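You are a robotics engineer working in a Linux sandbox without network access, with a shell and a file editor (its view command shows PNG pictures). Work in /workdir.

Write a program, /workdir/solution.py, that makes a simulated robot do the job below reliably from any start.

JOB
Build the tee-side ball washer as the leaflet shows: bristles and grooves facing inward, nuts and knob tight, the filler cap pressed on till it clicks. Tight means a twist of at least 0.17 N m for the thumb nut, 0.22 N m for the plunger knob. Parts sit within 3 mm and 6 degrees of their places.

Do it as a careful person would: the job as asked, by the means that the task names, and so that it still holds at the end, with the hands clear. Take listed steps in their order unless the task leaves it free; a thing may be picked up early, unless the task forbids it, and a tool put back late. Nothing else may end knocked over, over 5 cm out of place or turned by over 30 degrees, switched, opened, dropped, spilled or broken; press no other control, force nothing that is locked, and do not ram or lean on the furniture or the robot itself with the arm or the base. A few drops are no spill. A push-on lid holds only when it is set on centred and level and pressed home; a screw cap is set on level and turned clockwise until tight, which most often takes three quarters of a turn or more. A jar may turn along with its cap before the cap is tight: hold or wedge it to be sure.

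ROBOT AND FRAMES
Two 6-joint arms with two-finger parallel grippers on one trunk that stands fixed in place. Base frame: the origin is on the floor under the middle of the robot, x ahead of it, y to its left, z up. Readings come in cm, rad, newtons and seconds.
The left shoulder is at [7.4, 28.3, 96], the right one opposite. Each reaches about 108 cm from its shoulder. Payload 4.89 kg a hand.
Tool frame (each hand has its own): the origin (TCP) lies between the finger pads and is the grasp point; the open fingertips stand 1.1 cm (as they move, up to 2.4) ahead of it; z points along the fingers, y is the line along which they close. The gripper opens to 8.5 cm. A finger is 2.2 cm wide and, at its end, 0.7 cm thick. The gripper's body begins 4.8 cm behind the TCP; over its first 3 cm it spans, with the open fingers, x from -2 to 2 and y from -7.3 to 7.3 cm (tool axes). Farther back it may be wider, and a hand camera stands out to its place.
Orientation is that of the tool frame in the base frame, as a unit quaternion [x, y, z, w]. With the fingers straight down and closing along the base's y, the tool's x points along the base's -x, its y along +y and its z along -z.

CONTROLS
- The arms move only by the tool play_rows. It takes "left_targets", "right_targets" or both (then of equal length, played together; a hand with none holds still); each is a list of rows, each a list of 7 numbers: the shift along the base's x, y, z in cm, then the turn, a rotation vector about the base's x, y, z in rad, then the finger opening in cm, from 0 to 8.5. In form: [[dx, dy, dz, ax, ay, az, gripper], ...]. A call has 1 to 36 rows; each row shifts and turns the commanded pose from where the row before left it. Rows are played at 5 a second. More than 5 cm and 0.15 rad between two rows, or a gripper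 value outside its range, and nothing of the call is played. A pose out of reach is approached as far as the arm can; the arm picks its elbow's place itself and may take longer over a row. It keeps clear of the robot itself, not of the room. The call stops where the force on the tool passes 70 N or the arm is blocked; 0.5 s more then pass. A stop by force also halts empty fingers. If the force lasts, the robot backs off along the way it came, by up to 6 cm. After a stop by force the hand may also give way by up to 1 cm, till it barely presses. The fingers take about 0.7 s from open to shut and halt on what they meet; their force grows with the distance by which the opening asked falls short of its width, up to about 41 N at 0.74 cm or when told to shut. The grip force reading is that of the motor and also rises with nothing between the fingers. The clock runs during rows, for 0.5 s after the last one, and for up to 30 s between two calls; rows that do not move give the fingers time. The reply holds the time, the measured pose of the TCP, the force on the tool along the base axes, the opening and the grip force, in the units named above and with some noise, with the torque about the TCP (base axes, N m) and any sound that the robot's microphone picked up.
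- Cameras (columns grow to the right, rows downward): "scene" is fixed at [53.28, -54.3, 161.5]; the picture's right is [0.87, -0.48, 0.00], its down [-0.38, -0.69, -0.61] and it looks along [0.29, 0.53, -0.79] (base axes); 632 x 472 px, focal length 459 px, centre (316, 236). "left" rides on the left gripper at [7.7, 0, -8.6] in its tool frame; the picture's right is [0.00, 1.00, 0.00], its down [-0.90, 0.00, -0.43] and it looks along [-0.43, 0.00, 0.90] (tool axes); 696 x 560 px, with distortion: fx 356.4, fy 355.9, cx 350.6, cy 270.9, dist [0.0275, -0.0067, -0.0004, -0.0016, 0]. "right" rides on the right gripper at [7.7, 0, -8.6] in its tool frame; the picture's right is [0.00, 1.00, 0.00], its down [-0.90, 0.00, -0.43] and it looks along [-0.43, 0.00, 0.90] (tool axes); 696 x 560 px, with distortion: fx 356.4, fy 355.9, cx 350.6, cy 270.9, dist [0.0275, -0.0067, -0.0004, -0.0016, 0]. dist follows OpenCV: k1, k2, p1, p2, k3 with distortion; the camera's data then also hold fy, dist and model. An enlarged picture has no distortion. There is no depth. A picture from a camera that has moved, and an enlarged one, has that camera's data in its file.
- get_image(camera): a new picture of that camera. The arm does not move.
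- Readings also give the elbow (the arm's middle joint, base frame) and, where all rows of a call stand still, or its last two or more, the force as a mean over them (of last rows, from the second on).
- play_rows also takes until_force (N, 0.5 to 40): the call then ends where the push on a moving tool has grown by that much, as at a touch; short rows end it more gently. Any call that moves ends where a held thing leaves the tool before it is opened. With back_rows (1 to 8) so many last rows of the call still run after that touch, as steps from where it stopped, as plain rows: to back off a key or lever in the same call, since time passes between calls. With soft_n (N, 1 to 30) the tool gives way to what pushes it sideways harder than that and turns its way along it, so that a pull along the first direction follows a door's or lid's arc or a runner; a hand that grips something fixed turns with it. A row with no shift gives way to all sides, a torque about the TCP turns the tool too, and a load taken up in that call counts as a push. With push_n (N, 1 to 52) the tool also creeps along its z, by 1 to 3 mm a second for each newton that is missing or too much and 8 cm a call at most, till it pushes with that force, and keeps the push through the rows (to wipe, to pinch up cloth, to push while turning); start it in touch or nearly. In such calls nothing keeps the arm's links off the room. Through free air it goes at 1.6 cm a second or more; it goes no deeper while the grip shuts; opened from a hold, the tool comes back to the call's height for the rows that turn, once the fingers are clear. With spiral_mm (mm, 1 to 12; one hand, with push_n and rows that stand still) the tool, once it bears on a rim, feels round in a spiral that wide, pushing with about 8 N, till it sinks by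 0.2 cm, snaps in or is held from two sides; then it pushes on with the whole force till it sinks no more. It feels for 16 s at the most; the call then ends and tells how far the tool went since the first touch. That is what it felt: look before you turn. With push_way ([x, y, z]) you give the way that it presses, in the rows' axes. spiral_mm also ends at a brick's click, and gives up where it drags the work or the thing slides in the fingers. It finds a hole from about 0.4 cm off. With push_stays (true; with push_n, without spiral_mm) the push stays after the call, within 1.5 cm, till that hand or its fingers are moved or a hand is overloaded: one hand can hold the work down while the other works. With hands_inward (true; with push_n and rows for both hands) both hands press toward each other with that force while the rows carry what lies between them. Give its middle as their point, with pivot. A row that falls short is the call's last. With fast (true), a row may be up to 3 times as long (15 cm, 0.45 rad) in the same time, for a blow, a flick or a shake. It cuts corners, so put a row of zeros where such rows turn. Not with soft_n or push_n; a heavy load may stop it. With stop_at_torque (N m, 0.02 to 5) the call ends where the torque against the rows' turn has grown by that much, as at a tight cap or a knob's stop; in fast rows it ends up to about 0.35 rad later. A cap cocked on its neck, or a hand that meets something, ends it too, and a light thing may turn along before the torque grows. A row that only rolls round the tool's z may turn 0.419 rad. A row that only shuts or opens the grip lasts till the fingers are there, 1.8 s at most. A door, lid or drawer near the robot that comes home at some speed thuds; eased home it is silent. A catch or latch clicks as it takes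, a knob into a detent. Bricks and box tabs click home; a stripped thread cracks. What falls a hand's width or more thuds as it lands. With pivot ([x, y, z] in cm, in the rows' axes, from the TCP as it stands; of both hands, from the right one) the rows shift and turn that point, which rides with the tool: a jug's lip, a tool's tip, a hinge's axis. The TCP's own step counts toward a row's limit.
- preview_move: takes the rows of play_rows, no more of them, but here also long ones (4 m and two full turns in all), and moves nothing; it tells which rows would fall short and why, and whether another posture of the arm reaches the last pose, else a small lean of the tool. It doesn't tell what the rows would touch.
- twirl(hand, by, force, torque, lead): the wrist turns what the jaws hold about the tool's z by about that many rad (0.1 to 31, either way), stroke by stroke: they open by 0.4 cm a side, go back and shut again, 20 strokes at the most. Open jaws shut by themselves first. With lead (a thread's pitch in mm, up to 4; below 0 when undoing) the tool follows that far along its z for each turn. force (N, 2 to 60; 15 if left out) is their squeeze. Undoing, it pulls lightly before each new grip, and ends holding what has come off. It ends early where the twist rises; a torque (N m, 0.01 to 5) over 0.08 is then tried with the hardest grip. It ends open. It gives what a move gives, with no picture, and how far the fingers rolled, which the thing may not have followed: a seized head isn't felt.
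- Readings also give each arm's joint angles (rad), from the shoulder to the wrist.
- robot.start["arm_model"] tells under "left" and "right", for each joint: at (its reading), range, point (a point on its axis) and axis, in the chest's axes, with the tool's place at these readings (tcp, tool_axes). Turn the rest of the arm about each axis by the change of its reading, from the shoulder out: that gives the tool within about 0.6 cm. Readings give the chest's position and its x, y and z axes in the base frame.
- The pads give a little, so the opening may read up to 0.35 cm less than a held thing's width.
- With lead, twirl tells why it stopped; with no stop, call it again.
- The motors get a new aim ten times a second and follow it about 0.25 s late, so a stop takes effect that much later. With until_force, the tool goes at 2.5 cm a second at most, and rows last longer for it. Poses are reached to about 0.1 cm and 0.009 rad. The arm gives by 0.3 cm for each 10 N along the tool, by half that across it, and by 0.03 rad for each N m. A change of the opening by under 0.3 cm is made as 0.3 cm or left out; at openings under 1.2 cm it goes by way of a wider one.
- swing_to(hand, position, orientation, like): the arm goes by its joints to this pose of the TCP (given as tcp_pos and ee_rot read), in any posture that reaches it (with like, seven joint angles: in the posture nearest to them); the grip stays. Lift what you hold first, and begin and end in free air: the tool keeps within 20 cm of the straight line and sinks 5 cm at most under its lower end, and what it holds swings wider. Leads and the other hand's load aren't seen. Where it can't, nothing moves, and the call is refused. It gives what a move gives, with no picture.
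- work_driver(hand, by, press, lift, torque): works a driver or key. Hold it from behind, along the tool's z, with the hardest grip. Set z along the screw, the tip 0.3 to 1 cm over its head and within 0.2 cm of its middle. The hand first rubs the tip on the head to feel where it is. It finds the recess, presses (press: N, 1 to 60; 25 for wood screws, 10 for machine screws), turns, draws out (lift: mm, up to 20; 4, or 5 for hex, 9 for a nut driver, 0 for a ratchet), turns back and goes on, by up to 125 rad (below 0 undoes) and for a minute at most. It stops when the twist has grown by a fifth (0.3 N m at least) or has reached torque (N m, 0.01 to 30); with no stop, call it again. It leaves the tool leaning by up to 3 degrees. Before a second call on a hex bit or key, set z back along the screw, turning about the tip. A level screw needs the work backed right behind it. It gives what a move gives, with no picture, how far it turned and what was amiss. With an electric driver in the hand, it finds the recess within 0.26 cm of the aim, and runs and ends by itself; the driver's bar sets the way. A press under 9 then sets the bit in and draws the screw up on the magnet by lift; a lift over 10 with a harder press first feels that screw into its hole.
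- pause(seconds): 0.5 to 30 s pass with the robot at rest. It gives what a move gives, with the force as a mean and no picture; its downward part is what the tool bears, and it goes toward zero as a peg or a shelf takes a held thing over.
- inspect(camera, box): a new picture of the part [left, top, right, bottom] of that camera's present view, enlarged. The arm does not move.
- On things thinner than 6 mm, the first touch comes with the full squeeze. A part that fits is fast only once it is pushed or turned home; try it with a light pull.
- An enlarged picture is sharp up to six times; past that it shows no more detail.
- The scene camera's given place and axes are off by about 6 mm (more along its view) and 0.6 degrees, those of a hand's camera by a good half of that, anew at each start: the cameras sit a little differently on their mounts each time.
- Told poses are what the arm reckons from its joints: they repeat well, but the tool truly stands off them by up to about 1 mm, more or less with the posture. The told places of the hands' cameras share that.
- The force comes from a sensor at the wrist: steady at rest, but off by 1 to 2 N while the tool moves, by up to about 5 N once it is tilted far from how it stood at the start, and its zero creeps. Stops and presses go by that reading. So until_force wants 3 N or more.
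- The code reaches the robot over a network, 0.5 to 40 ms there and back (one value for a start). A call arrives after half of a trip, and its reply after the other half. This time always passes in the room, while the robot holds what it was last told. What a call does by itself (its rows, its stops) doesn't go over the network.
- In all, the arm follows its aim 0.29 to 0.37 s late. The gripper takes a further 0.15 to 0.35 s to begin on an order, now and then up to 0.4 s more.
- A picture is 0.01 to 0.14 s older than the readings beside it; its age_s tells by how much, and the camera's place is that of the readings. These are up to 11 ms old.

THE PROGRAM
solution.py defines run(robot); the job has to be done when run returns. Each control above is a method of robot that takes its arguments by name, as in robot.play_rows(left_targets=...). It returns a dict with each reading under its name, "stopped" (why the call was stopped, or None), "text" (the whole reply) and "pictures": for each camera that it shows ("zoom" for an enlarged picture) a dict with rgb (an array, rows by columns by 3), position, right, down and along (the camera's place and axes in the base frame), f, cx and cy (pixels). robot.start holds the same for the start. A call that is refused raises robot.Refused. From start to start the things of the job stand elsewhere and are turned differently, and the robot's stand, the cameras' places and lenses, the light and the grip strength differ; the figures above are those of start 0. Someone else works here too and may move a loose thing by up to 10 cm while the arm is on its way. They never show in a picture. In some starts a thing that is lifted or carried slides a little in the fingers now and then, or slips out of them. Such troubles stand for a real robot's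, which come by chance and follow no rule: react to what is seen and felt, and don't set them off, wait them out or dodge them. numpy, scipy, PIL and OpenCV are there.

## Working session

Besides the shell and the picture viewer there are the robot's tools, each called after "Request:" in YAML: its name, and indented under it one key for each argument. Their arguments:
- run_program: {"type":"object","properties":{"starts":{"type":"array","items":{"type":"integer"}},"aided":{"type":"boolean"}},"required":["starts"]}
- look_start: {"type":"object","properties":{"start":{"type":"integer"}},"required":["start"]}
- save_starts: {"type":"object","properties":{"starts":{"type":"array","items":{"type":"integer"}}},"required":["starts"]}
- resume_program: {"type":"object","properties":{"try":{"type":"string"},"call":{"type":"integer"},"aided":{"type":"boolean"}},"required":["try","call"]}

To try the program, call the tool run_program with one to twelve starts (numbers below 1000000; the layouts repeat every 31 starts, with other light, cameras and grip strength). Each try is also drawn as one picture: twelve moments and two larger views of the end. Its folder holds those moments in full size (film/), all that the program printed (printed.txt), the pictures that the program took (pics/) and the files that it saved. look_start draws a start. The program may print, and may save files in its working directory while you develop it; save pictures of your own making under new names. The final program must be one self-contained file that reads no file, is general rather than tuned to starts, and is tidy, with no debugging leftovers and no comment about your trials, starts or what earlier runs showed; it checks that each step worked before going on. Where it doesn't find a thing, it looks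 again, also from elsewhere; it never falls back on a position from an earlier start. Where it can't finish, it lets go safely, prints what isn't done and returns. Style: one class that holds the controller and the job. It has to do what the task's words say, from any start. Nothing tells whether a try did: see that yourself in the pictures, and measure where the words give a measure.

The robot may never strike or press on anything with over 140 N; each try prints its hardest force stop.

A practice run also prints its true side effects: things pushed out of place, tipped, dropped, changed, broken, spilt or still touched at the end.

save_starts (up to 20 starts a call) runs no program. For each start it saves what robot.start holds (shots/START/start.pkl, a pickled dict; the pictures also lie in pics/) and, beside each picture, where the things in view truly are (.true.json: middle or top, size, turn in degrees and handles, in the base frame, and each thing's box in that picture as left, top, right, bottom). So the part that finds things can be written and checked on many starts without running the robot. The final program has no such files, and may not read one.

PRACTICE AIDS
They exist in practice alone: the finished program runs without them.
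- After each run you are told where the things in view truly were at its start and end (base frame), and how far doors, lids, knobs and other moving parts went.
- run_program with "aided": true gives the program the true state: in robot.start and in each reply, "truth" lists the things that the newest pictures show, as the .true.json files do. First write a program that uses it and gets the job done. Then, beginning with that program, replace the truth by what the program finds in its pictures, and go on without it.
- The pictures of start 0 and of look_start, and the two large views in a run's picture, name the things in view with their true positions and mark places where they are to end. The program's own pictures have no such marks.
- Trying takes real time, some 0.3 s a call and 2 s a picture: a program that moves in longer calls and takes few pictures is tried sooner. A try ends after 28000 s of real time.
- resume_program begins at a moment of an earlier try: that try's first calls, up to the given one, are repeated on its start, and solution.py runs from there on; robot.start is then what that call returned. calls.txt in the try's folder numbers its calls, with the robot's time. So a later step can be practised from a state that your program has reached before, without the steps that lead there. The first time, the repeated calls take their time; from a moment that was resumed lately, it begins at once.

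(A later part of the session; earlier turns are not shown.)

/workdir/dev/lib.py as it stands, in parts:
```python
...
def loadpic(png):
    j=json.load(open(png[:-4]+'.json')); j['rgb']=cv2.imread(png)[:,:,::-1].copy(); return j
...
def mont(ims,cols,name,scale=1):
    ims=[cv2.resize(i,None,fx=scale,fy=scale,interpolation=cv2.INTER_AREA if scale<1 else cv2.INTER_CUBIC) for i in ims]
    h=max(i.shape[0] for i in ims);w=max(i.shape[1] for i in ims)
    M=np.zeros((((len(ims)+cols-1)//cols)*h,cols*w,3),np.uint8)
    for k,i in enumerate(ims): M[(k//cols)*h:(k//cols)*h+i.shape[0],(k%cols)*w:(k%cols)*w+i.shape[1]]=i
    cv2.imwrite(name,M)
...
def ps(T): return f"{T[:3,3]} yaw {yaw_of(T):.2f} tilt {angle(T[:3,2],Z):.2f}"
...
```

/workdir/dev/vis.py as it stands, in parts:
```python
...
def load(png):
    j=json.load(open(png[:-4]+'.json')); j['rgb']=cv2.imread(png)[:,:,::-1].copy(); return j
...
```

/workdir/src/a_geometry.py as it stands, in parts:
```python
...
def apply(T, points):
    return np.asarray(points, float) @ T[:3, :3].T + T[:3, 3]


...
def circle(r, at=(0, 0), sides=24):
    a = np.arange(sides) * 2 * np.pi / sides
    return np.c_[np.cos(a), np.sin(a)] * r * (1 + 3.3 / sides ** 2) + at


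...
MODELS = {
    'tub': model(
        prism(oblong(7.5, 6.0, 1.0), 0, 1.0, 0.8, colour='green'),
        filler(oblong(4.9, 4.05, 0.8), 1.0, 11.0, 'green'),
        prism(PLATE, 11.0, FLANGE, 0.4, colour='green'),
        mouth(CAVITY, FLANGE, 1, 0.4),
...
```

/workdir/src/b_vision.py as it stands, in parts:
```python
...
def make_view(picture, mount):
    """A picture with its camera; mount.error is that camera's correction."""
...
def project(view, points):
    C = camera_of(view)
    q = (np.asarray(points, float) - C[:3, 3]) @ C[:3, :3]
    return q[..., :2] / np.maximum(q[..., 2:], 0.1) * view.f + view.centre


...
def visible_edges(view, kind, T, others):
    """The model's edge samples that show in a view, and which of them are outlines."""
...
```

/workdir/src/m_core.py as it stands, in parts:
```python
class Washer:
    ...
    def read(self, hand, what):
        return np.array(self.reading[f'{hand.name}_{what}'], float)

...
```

Request:
run_program:
  starts: [2,6,9]

```text
start 2: the program ran to its end; ended at 155 s after 111 calls; force stops 0; side effects: none; picture: runs/011_start2/film.png
truly, at the start (base frame, cm): washer tub middle [88.1, 13.6, 81.5], turned 15.0 degrees; brush strip middle [79.0, 43.6, 80.4], turned -91.0 degrees; brush strip middle [78.9, 38.6, 80.4], turned -91.0 degrees; brush strip middle [78.8, 33.6, 80.4], turned -91.0 degrees; brush strip middle [78.7, 28.6, 80.4], turned -91.0 degrees; guide rail middle [71.4, 44.7, 80.4], turned -91.0 degrees; guide rail middle [71.3, 40.2, 80.4], turned -91.0 degrees; ball paddle middle [71.1, 31.2, 82.8], turned -91.0 degrees; lid gasket middle [95.7, -9.8, 75.4], turned -95.0 degrees; washer cover middle [74.8, -7.3, 75.6], turned -139.0 degrees; splash bumper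 middle [86.8, -23.9, 75.4], turned 164.0 degrees; thumb nut middle [73.4, 19.2, 74.5], turned 52.0 degrees; thumb nut middle [67.6, -38.4, 74.5], turned 29.0 degrees; thumb nut middle [71.0, -26.3, 75.5], turned 141.0 degrees; thumb nut middle [94.8, -30.5, 75.1], turned -127.0 degrees; plunger knob middle [101.7, 7.1, 76.0], turned 12.0 degrees
truly, at the end (base frame, cm): washer tub middle [88.1, 13.6, 81.5], turned 15.0 degrees; brush strip middle [79.0, 43.6, 80.4], turned -91.0 degrees; brush strip middle [78.9, 38.6, 80.4], turned -91.0 degrees; brush strip middle [78.8, 33.6, 80.4], turned -91.0 degrees; brush strip middle [78.7, 28.6, 80.4], turned -91.0 degrees; guide rail middle [71.4, 44.7, 80.4], turned -91.0 degrees; guide rail middle [71.3, 40.2, 80.4], turned -91.0 degrees; ball paddle middle [71.1, 31.2, 82.8], turned -91.0 degrees; lid gasket middle [95.7, -9.8, 75.4], turned -95.0 degrees; washer cover middle [74.8, -7.3, 75.6], turned -139.0 degrees; splash bumper middle [86.8, -23.9, 75.4], turned 164.0 degrees; thumb nut middle [73.4, 19.2, 74.5], turned 52.0 degrees; thumb nut middle [67.6, -38.4, 74.5], turned 29.0 degrees; thumb nut middle [71.0, -26.3, 75.5], turned 141.0 degrees; thumb nut middle [94.8, -30.5, 75.1], turned -127.0 degrees; plunger knob middle [101.7, 7.1, 76.0], turned 12.0 degrees

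start 6: the program ran to its end; ended at 26 s after 15 calls; force stops 0; side effects: none; picture: runs/011_start6/film.png
truly, at the start (base frame, cm): washer tub middle [76.7, -2.2, 81.5], turned -11.0 degrees; brush strip middle [83.0, 28.3, 80.4], turned -92.0 degrees; brush strip middle [82.9, 23.3, 80.4], turned -92.0 degrees; brush strip middle [82.8, 18.3, 80.4], turned -92.0 degrees; brush strip middle [82.7, 13.3, 80.4], turned -92.0 degrees; guide rail middle [75.4, 29.5, 80.4], turned -92.0 degrees; guide rail middle [75.3, 25.0, 80.4], turned -92.0 degrees; ball paddle middle [75.1, 16.0, 82.8], turned -92.0 degrees; lid gasket middle [99.6, -22.7, 74.9], turned -99.0 degrees; washer cover middle [74.3, -24.3, 75.6], turned -41.0 degrees; splash bumper middle [89.0, -54.3, 75.0], turned -11.0 degrees; thumb nut middle [99.0, -49.1, 75.5], turned -94.0 degrees; thumb nut middle [67.4, -39.1, 74.5], turned -138.0 degrees; thumb nut middle [78.4, -48.5, 75.0], turned 110.0 degrees; thumb nut middle [71.6, -53.4, 74.5], turned -163.0 degrees; plunger knob middle [87.8, -24.9, 76.0], turned 57.0 degrees
truly, at the end (base frame, cm): washer tub middle [76.7, -2.2, 81.5], turned -11.0 degrees; brush strip middle [83.0, 28.3, 80.4], turned -92.0 degrees; brush strip middle [82.9, 23.3, 80.4], turned -92.0 degrees; brush strip middle [82.8, 18.3, 80.4], turned -92.0 degrees; brush strip middle [82.7, 13.3, 80.4], turned -92.0 degrees; guide rail middle [75.4, 29.5, 80.4], turned -92.0 degrees; guide rail middle [75.3, 25.0, 80.4], turned -92.0 degrees; ball paddle middle [75.1, 16.0, 82.8], turned -92.0 degrees; lid gasket middle [99.6, -22.7, 74.9], turned -99.0 degrees; washer cover middle [74.3, -24.3, 75.6], turned -41.0 degrees; splash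 bumper middle [89.0, -54.3, 75.0], turned -11.0 degrees; thumb nut middle [99.0, -49.1, 75.5], turned -94.0 degrees; thumb nut middle [67.4, -39.1, 74.5], turned -138.0 degrees; thumb nut middle [78.4, -48.5, 75.0], turned 110.0 degrees; thumb nut middle [71.6, -53.4, 74.5], turned -163.0 degrees; plunger knob middle [87.8, -24.9, 76.0], turned 57.0 degrees

start 9: the program ran to its end; ended at 159 s after 111 calls; force stops 0; side effects: none; picture: runs/011_start9/film.png
truly, at the start (base frame, cm): washer tub middle [72.2, 19.3, 81.5], turned -87.0 degrees; brush strip middle [77.5, 48.8, 80.4], turned -84.0 degrees; brush strip middle [78.0, 43.9, 80.4], turned -84.0 degrees; brush strip middle [78.5, 38.9, 80.4], turned -84.0 degrees; brush strip middle [79.0, 33.9, 80.4], turned -84.0 degrees; guide rail middle [69.8, 49.1, 80.4], turned -84.0 degrees; guide rail middle [70.2, 44.6, 80.4], turned -84.0 degrees; ball paddle middle [71.1, 35.6, 82.8], turned -84.0 degrees; lid gasket middle [95.5, 20.8, 74.2], turned 96.0 degrees; washer cover middle [70.2, -0.8, 75.6], turned -92.0 degrees; splash bumper middle [88.2, -33.0, 74.4], turned -153.0 degrees; thumb nut middle [79.4, -10.1, 74.5], turned 155.0 degrees; thumb nut middle [64.0, -34.0, 74.5], turned 132.0 degrees; thumb nut middle [66.0, -17.3, 75.5], turned 127.0 degrees; thumb nut middle [61.3, -9.4, 74.5], turned 131.0 degrees; plunger knob middle [71.8, -34.9, 76.0], turned -150.0 degrees
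truly, at the end (base frame, cm): washer tub middle [72.2, 19.3, 81.5], turned -87.0 degrees; brush strip middle [77.5, 48.8, 80.4], turned -84.0 degrees; brush strip middle [78.0, 43.9, 80.4], turned -84.0 degrees; brush strip middle [78.5, 38.9, 80.4], turned -84.0 degrees; brush strip middle [79.0, 33.9, 80.4], turned -84.0 degrees; guide rail middle [69.8, 49.1, 80.4], turned -84.0 degrees; guide rail middle [70.2, 44.6, 80.4], turned -84.0 degrees; ball paddle middle [71.1, 35.6, 82.8], turned -84.0 degrees; lid gasket middle [95.5, 20.8, 74.2], turned 96.0 degrees; washer cover middle [70.2, -0.8, 75.6], turned -92.0 degrees; splash bumper middle [88.2, -33.0, 74.4], turned -153.0 degrees; thumb nut middle [79.4, -10.1, 74.5], turned 155.0 degrees; thumb nut middle [64.0, -34.0, 74.5], turned 132.0 degrees; thumb nut middle [66.0, -17.3, 75.5], turned 127.0 degrees; thumb nut middle [61.3, -9.4, 74.5], turned 131.0 degrees; plunger knob middle [71.8, -34.9, 76.0], turned -150.0 degrees
```

```bash
cd /workdir; for s in 2 6 9; do cat runs/011_start$s/log.txt | cut -c1-420; done
```

```text
[15 25s] calibrate right [88.08 13.6  74.  ] yaw 14.9 tilt 0.0 found 0.83 n 1256 cr 0.73 ev 1.89 ov 0.00 [ 0.162  0.028 -0.15 ] [ 3.795  0.728 -0.959]
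[24 44s] calibrate left [88.06 13.64 74.  ] yaw 15.0 tilt 0.0 found 0.88 n 1299 cr 0.81 ev 2.36 ov 0.00 [-0.01  -0.102 -0.16 ] [ 2.241  4.006 -5.267]
[28 49s] stock 3.4s [2, 3, 5, 6] tub [88.1 13.6 81.6] 15/0; block [75.2 36.2 76. ] -91/0; cover [74.7 -7.1 75.9] -139/0; gasket [95.6 -9.5 75.7] -95/0; knob [101.5   7.3  76.7] -0/1; bumper [ 86.7 -23.6  75.7] 164/3; cap [ 84.2 -40.8  74.8] 2/7; nut [73.2 19.3 75. ] 1/4; nut [ 67.6 -38.1  74.8] -0/4; nut [ 71.  -26.1  75.9] 0/5; nut [ 94.5 -30.2  75.3] 102/73
[28 49s] SAVED bearings
[33 61s]    recognise cover [31, 33] [74.8  -7.27 74.05] yaw -138.9 tilt 1.0 found 0.93 n 522 cr 0.83 ev 2.27 ov 0.79 0.3s
[37 65s]    recognise gasket [35, 37] [95.69 -9.76 75.27] yaw -95.3 tilt 0.3 found 0.74 n 470 cr 0.95 ev 1.40 ov 0.80 0.8s
[41 72s]    recognise knob [39, 41] [101.65   7.13  74.09] yaw -1.7 tilt 1.0 found 0.78 n 110 cr 0.00 ev 0.26 ov 0.92 0.4s
[45 78s]    recognise bumper [43, 45] [ 86.8  -23.85  75.05] yaw 164.4 tilt 7.6 found 0.90 n 211 cr 0.70 ev 0.78 ov 0.83 0.2s
[49 83s]    recognise cap [47, 49] [ 84.24 -41.17  73.88] yaw -4.0 tilt 7.3 found 0.92 n 116 cr 0.71 ev 0.44 ov 0.70 0.2s
[54 93s]    recognise nut [52, 54] [73.34 19.34 74.08] yaw 0.7 tilt 0.9 found 0.69 n 127 cr 0.76 ev 0.26 ov 0.75 0.4s
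[59 102s]    recognise nut [57, 59] [ 67.54 -38.34  74.14] yaw -4.6 tilt 0.3 found 0.96 n 128 cr 0.98 ev 0.61 ov 0.76 0.2s
[63 107s]    recognise nut [61, 63] [ 70.99 -26.29  75.19] yaw -0.0 tilt 0.6 found 0.94 n 128 cr 1.00 ev 0.59 ov 0.92 0.2s
[67 112s]    recognise nut [65, 67] [ 94.35 -30.36  74.91] yaw 76.8 tilt 66.1 found 0.81 n 156 cr 0.56 ev 0.42 ov 0.77 0.4s
[67 112s] SAVED located
[83 131s] [[-0.02 -0.02  0.02  0.03  0.08  0.07  0.08  0.08  0.16  0.17  0.17  0.17  0.17  0.28]
 [-0.01 -0.01 -0.05 -0.05  0.01 -0.01 -0.01 -0.01 -0.05 -0.05 -0.05 -0.05 -0.05  0.02]
 [ 0.01  0.   -0.03 -0.03 -0.01  0.    0.    0.   -0.02 -0.02 -0.02 -0.02 -0.02 -0.01]]
[97 143s] [[ 0.27  0.27  0.27  0.32  0.31  0.21  0.21  0.21  0.26  0.26  0.26  0.26  0.26  0.26]
 [ 0.    0.    0.    0.09  0.08  0.12  0.12  0.12  0.21  0.2   0.2   0.2   0.2   0.2 ]
 [ 0.01  0.    0.   -0.02 -0.02  0.01  0.    0.    0.   -0.01 -0.01  0.   -0.01 -0.01]]
[111 155s] [[ 0.26  0.26  0.26  0.31  0.3   0.3   0.3   0.28  0.28  0.28  0.28  0.28  0.29  0.29]
 [ 0.2   0.2   0.2   0.3   0.27  0.28  0.28  0.28  0.28  0.28  0.28  0.28  0.27  0.27]
 [-0.01 -0.01 -0.01  0.1   0.07  0.08  0.08  0.16  0.16  0.16  0.16  0.16  0.26  0.26]]
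[15 26s]    EXC in calibrate RuntimeError('the tub does not show clearly')
[15 26s] Traceback (most recent call last):
  File "solution.py", line 1279, in run
    w.get_bearings()
    ~~~~~~~~~~~~~~^^
  File "solution.py", line 1194, in get_bearings
    self.calibrate(hand, (-2.2, -0.7, 0.7, 2.2))
    ~~~~~~~~~~~~~~^^^^^^^^^^^^^^^^^^^^^^^^^^^^^^
  File "solution.py", line 1240, in g
    try: r = f(self, *a, **k)
             ~^^^^^^^^^^^^^^^
  File "solution.py", line 1132, in calibrate
    raise RuntimeError('the tub does not show clearly')
RuntimeError: the tub does not show clearly

[15 25s] calibrate right [72.23 19.35 74.  ] yaw -86.6 tilt 0.0 found 0.81 n 1181 cr 0.83 ev 1.82 ov 0.00 [ 0.48  -0.573  0.228] [-1.9    3.392 -5.639]
[24 43s] calibrate left [72.16 19.31 74.  ] yaw -87.4 tilt 0.0 found 0.88 n 1322 cr 0.74 ev 2.30 ov 0.00 [ 0.108 -0.163  0.188] [1.148 0.599 5.804]
[28 50s] stock 3.5s [2, 3, 5, 6] tub [72.2 19.3 81.5] -87/0; block [74.7 41.  76. ] -85/0; cover [70.2 -0.6 75.4] -92/2; gasket [95.6 20.8 74.4] 95/1; knob [ 71.8 -34.9  76.3] 1/179; bumper [ 88.3 -33.   74.2] 26/3; cap [ 96.5 -11.6  74.6] 0/9; nut [ 66.  -17.3  75.4] 0/2; nut [ 64.  -34.   74.8] 0/3; nut [ 79.3 -10.   75.1] 91/106; nut [61.2 -9.3 74.5] 1/179
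[28 50s] SAVED bearings
[33 62s]    recognise cover [31, 33] [70.22 -0.72 74.02] yaw -91.5 tilt 0.4 found 0.79 n 538 cr 0.88 ev 1.70 ov 0.81 0.8s
[38 74s]    recognise gasket [36, 38] [95.54 20.68 74.24] yaw 95.5 tilt 0.4 found 0.78 n 468 cr 0.74 ev 1.31 ov 0.82 0.8s
[43 85s]    recognise knob [41, 43] [ 71.78 -34.84  78.19] yaw -0.5 tilt 179.3 found 0.66 n 163 cr 0.65 ev 0.25 ov 0.91 0.4s
[47 90s]    recognise bumper [45, 47] [ 88.18 -33.05  73.98] yaw 27.5 tilt 1.7 found 0.68 n 212 cr 0.68 ev 0.37 ov 0.60 1.0s
[51 96s]    recognise cap [49, 51] [ 96.67 -11.77  73.75] yaw 3.6 tilt 2.6 found 0.85 n 116 cr 0.76 ev 0.38 ov 0.76 0.2s
[55 101s]    recognise nut [53, 55] [ 66.05 -17.39  75.05] yaw 1.2 tilt 1.8 found 0.76 n 126 cr 0.84 ev 0.36 ov 0.85 0.4s
[59 105s]    recognise nut [57, 59] [ 64.01 -34.    74.01] yaw -1.2 tilt 1.0 found 0.95 n 127 cr 0.98 ev 0.60 ov 0.77 0.2s
[63 112s]    recognise nut [61, 63] [ 79.4  -10.05  74.06] yaw -2.3 tilt 0.9 found 0.91 n 128 cr 1.00 ev 0.56 ov 0.76 0.2s
[67 115s]    recognise nut [65, 67] [61.21 -9.4  74.16] yaw -6.5 tilt 1.8 found 0.87 n 125 cr 0.98 ev 0.48 ov 0.78 0.2s
[67 115s] SAVED located
[83 134s] [[-0.06 -0.06  0.07  0.07  0.07  0.07  0.13  0.11  0.11  0.11  0.2   0.2   0.2   0.2 ]
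 [ 0.03  0.03 -0.01  0.    0.    0.    0.04  0.01  0.01  0.01  0.    0.    0.    0.  ]
 [-0.03 -0.03  0.    0.    0.    0.   -0.02  0.    0.    0.    0.   -0.01  0.    0.  ]]
[97 147s] [[ 0.25  0.25  0.25  0.25  0.25  0.25  0.24  0.25  0.26  0.26  0.26  0.29  0.29  0.29]
 [ 0.1   0.1   0.1   0.1   0.1   0.19  0.16  0.16  0.24  0.22  0.22  0.3   0.29  0.29]
 [ 0.    0.01  0.    0.01  0.01  0.    0.    0.    0.    0.    0.   -0.02 -0.02 -0.02]]
[111 159s] [[ 0.29  0.29  0.29  0.3   0.3   0.3   0.3   0.3   0.28  0.28  0.28  0.28  0.28  0.29]
 [ 0.3   0.29  0.3   0.29  0.29  0.29  0.29  0.29  0.29  0.29  0.29  0.29  0.29  0.33]
 [-0.02 -0.02 -0.02  0.11  0.1   0.1   0.1   0.1   0.22  0.21  0.22  0.21  0.22  0.3 ]]
```

```bash
cd /workdir; cat >> dev/lib.py <<'EOF'
def getview(run,n,mount,hidden):
    v=make_view(loadpic(f'{run}/pics/{n:03d}_zoom.png'),mount); v.hidden=hidden; v.n=n; return v
def getrec(f):
    run=f.rsplit('/',1)[0]; vs,kind,T,a,k,r=pickle.load(open(f,'rb'))
    return [getview(run,*x) for x in vs],kind,T,a,k,r
def crop(im,view,kind,T,k=1,m=1.25):
    uv=(project(view,apply(T,MODELS[kind].corners))+.5)*k; c=(uv.min(0)+uv.max(0))/2; r=(uv.max(0)-uv.min(0)).max()/2*m
    return cv2.warpAffine(im,np.c_[np.eye(2)*r/160,c-r],(320,320),flags=cv2.INTER_LINEAR|cv2.WARP_INVERSE_MAP)
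def tile(view,kind,T,others=(),size=320,m=1.25):
    uv=project(view,apply(T,MODELS[kind].corners)); c=(uv.min(0)+uv.max(0))/2; r=(uv.max(0)-uv.min(0)).max()/2*m; k=size/2/r
    im=cv2.warpAffine(view.levels[0].astype(np.uint8)[:,:,::-1],np.c_[np.eye(2)/k,c-r],(size,size),flags=cv2.INTER_CUBIC|cv2.WARP_INVERSE_MAP)
    e,o=visible_edges(view,kind,T,others)
    for u,oo in zip((project(view,apply(T,e[:,0]))-c+r)*k,o): cv2.circle(im,(int(u[0]*16),int(u[1]*16)),14,(255,0,255) if oo else (255,255,0),-1,cv2.LINE_AA,4)
    cv2.putText(im,f'{getattr(view,"n","")} {kind}',(3,14),0,.5,(255,255,255)); return im
def fs(r): return 'None' if r is None else f"{ps(r.pose)} found {r.found:.2f} n {r.count} cr {r.creases:.2f} ev {r.evidence:.2f} ov {getattr(r,'overlap',0):.2f}"
EOF
python -c "
exec(open('dev/lib.py').read())
ims=[]
for s in (2,9):
  for f in sorted(glob.glob(f'runs/011_start{s}/rec_*.pkl'))[:5]+sorted(glob.glob(f'runs/011_start{s}/rec_*.pkl'))[-1:]:
    V,kind,T,a,k,r=getrec(f); ims+=[tile(v,kind,r.pose) for v in V]
ims+=[cv2.resize(cv2.imread(f),(320,257)) for f in sorted(glob.glob('runs/011_start6/pics/*zoom.png'))[2:]]
mont(ims,6,'dev/a.png')
"
```

```text
Traceback (most recent call last):
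  File "<string>", line 6, in <module>
    V,kind,T,a,k,r=getrec(f); ims+=[tile(v,kind,r.pose) for v in V]
                   ~~~~~~^^^
  File "<string>", line 41, in getrec
  File "<string>", line 38, in getview
  File "<string>", line 6, in loadpic
FileNotFoundError: [Errno 2] No such file or directory: 'runs/011_start2/pics/031_zoom.json'
```

View /workdir/dev/a.png

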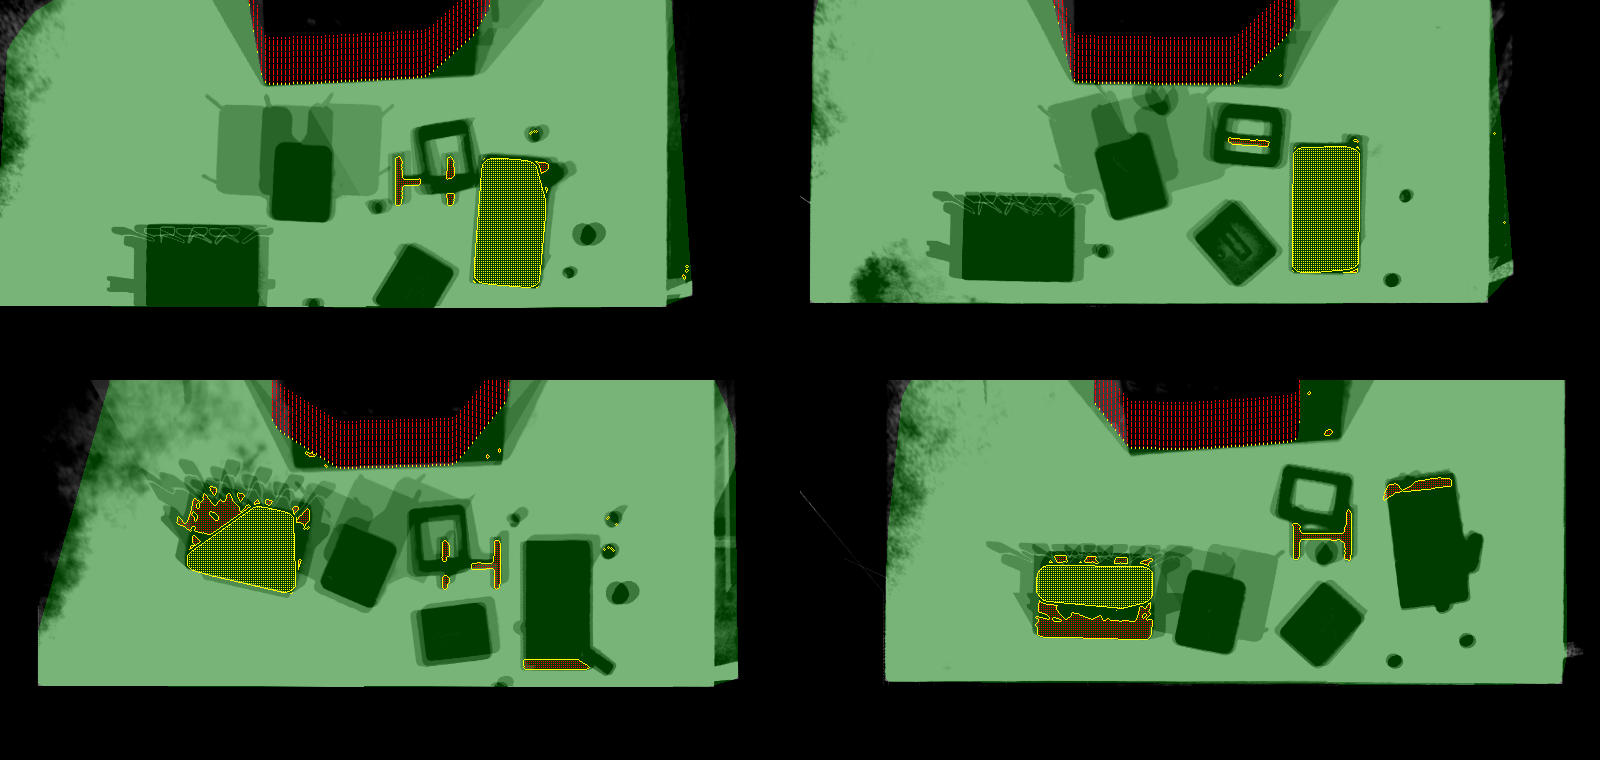

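```bash
cd /workdir; ls runs/011_start2/pics | grep png | tr '\n' ' '; head -40 runs/011_start2/calls.txt | cut -c1-100
```

```text
000_left.png 000_right.png 000_scene.png 002_zoom.png 003_zoom.png 005_zoom.png 006_zoom.png 011_zoom.png 013_zoom.png 016_zoom.png 018_zoom.png 022_zoom.png 025_zoom.png 027_zoom.png 030_zoom.png 032_zoom.png 034_zoom.png 038_zoom.png 041_zoom.png 043_zoom.png 045_zoom.png 048_zoom.png 050_zoom.png 053_zoom.png 055_zoom.png 058_zoom.png 060_zoom.png 064_zoom.png 067_zoom.png 071_zoom.png 073_zoom.png 076_zoom.png 078_zoom.png 080_zoom.png 083_zoom.png 1 2.1 s play_rows
2 2.1 s inspect
3 2.2 s inspect
4 4.8 s play_rows
5 4.8 s inspect
6 4.8 s inspect
7 10.0 s play_rows
8 15.3 s play_rows
9 15.3 s inspect
10 18.6 s play_rows
11 18.6 s inspect
12 22.0 s play_rows
13 22.0 s inspect
14 25.3 s play_rows
15 25.3 s inspect
16 29.7 s play_rows
17 33.2 s play_rows
18 33.2 s inspect
19 36.5 s play_rows
20 36.5 s inspect
21 39.8 s play_rows
22 39.8 s inspect
23 44.1 s play_rows
24 44.1 s inspect
25 46.7 s play_rows
26 46.7 s inspect
27 48.6 s play_rows
28 48.6 s inspect
29 54.8 s play_rows
30 58.3 s play_rows
31 58.3 s inspect
32 61.0 s play_rows
33 61.0 s inspect
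34 63.5 s play_rows
35 63.5 s inspect
36 65.4 s play_rows
37 65.4 s inspect
38 68.3 s play_rows
39 68.3 s inspect
40 71.5 s play_rows
```

```bash
cd /workdir; cat >> dev/lib.py <<'EOF'
def picfile(run,n):
    calls=[int(l.split()[0]) for l in open(f'{run}/calls.txt') if l.split()[-1]=='inspect']
    fs_=sorted(glob.glob(f'{run}/pics/*_zoom.png'),key=lambda f:int(f.split('/')[-1].split('_')[0]))
    return fs_[calls.index(n)-len(calls)]
def getview(run,n,mount,hidden):
    v=make_view(loadpic(picfile(run,n)),mount); v.hidden=hidden; v.n=n; return v
EOF
python -c "
exec(open('dev/lib.py').read())
ims=[]
for s in (2,9):
  for f in sorted(glob.glob(f'runs/011_start{s}/rec_*.pkl'))[:5]+sorted(glob.glob(f'runs/011_start{s}/rec_*.pkl'))[-1:]:
    V,kind,T,a,k,r=getrec(f); ims+=[tile(v,kind,r.pose) for v in V]
ims+=[cv2.resize(cv2.imread(f),(320,257)) for f in sorted(glob.glob('runs/011_start6/pics/*zoom.png'))[2:]]
mont(ims,6,'dev/a.png')
"
```

```text
(no output)
```

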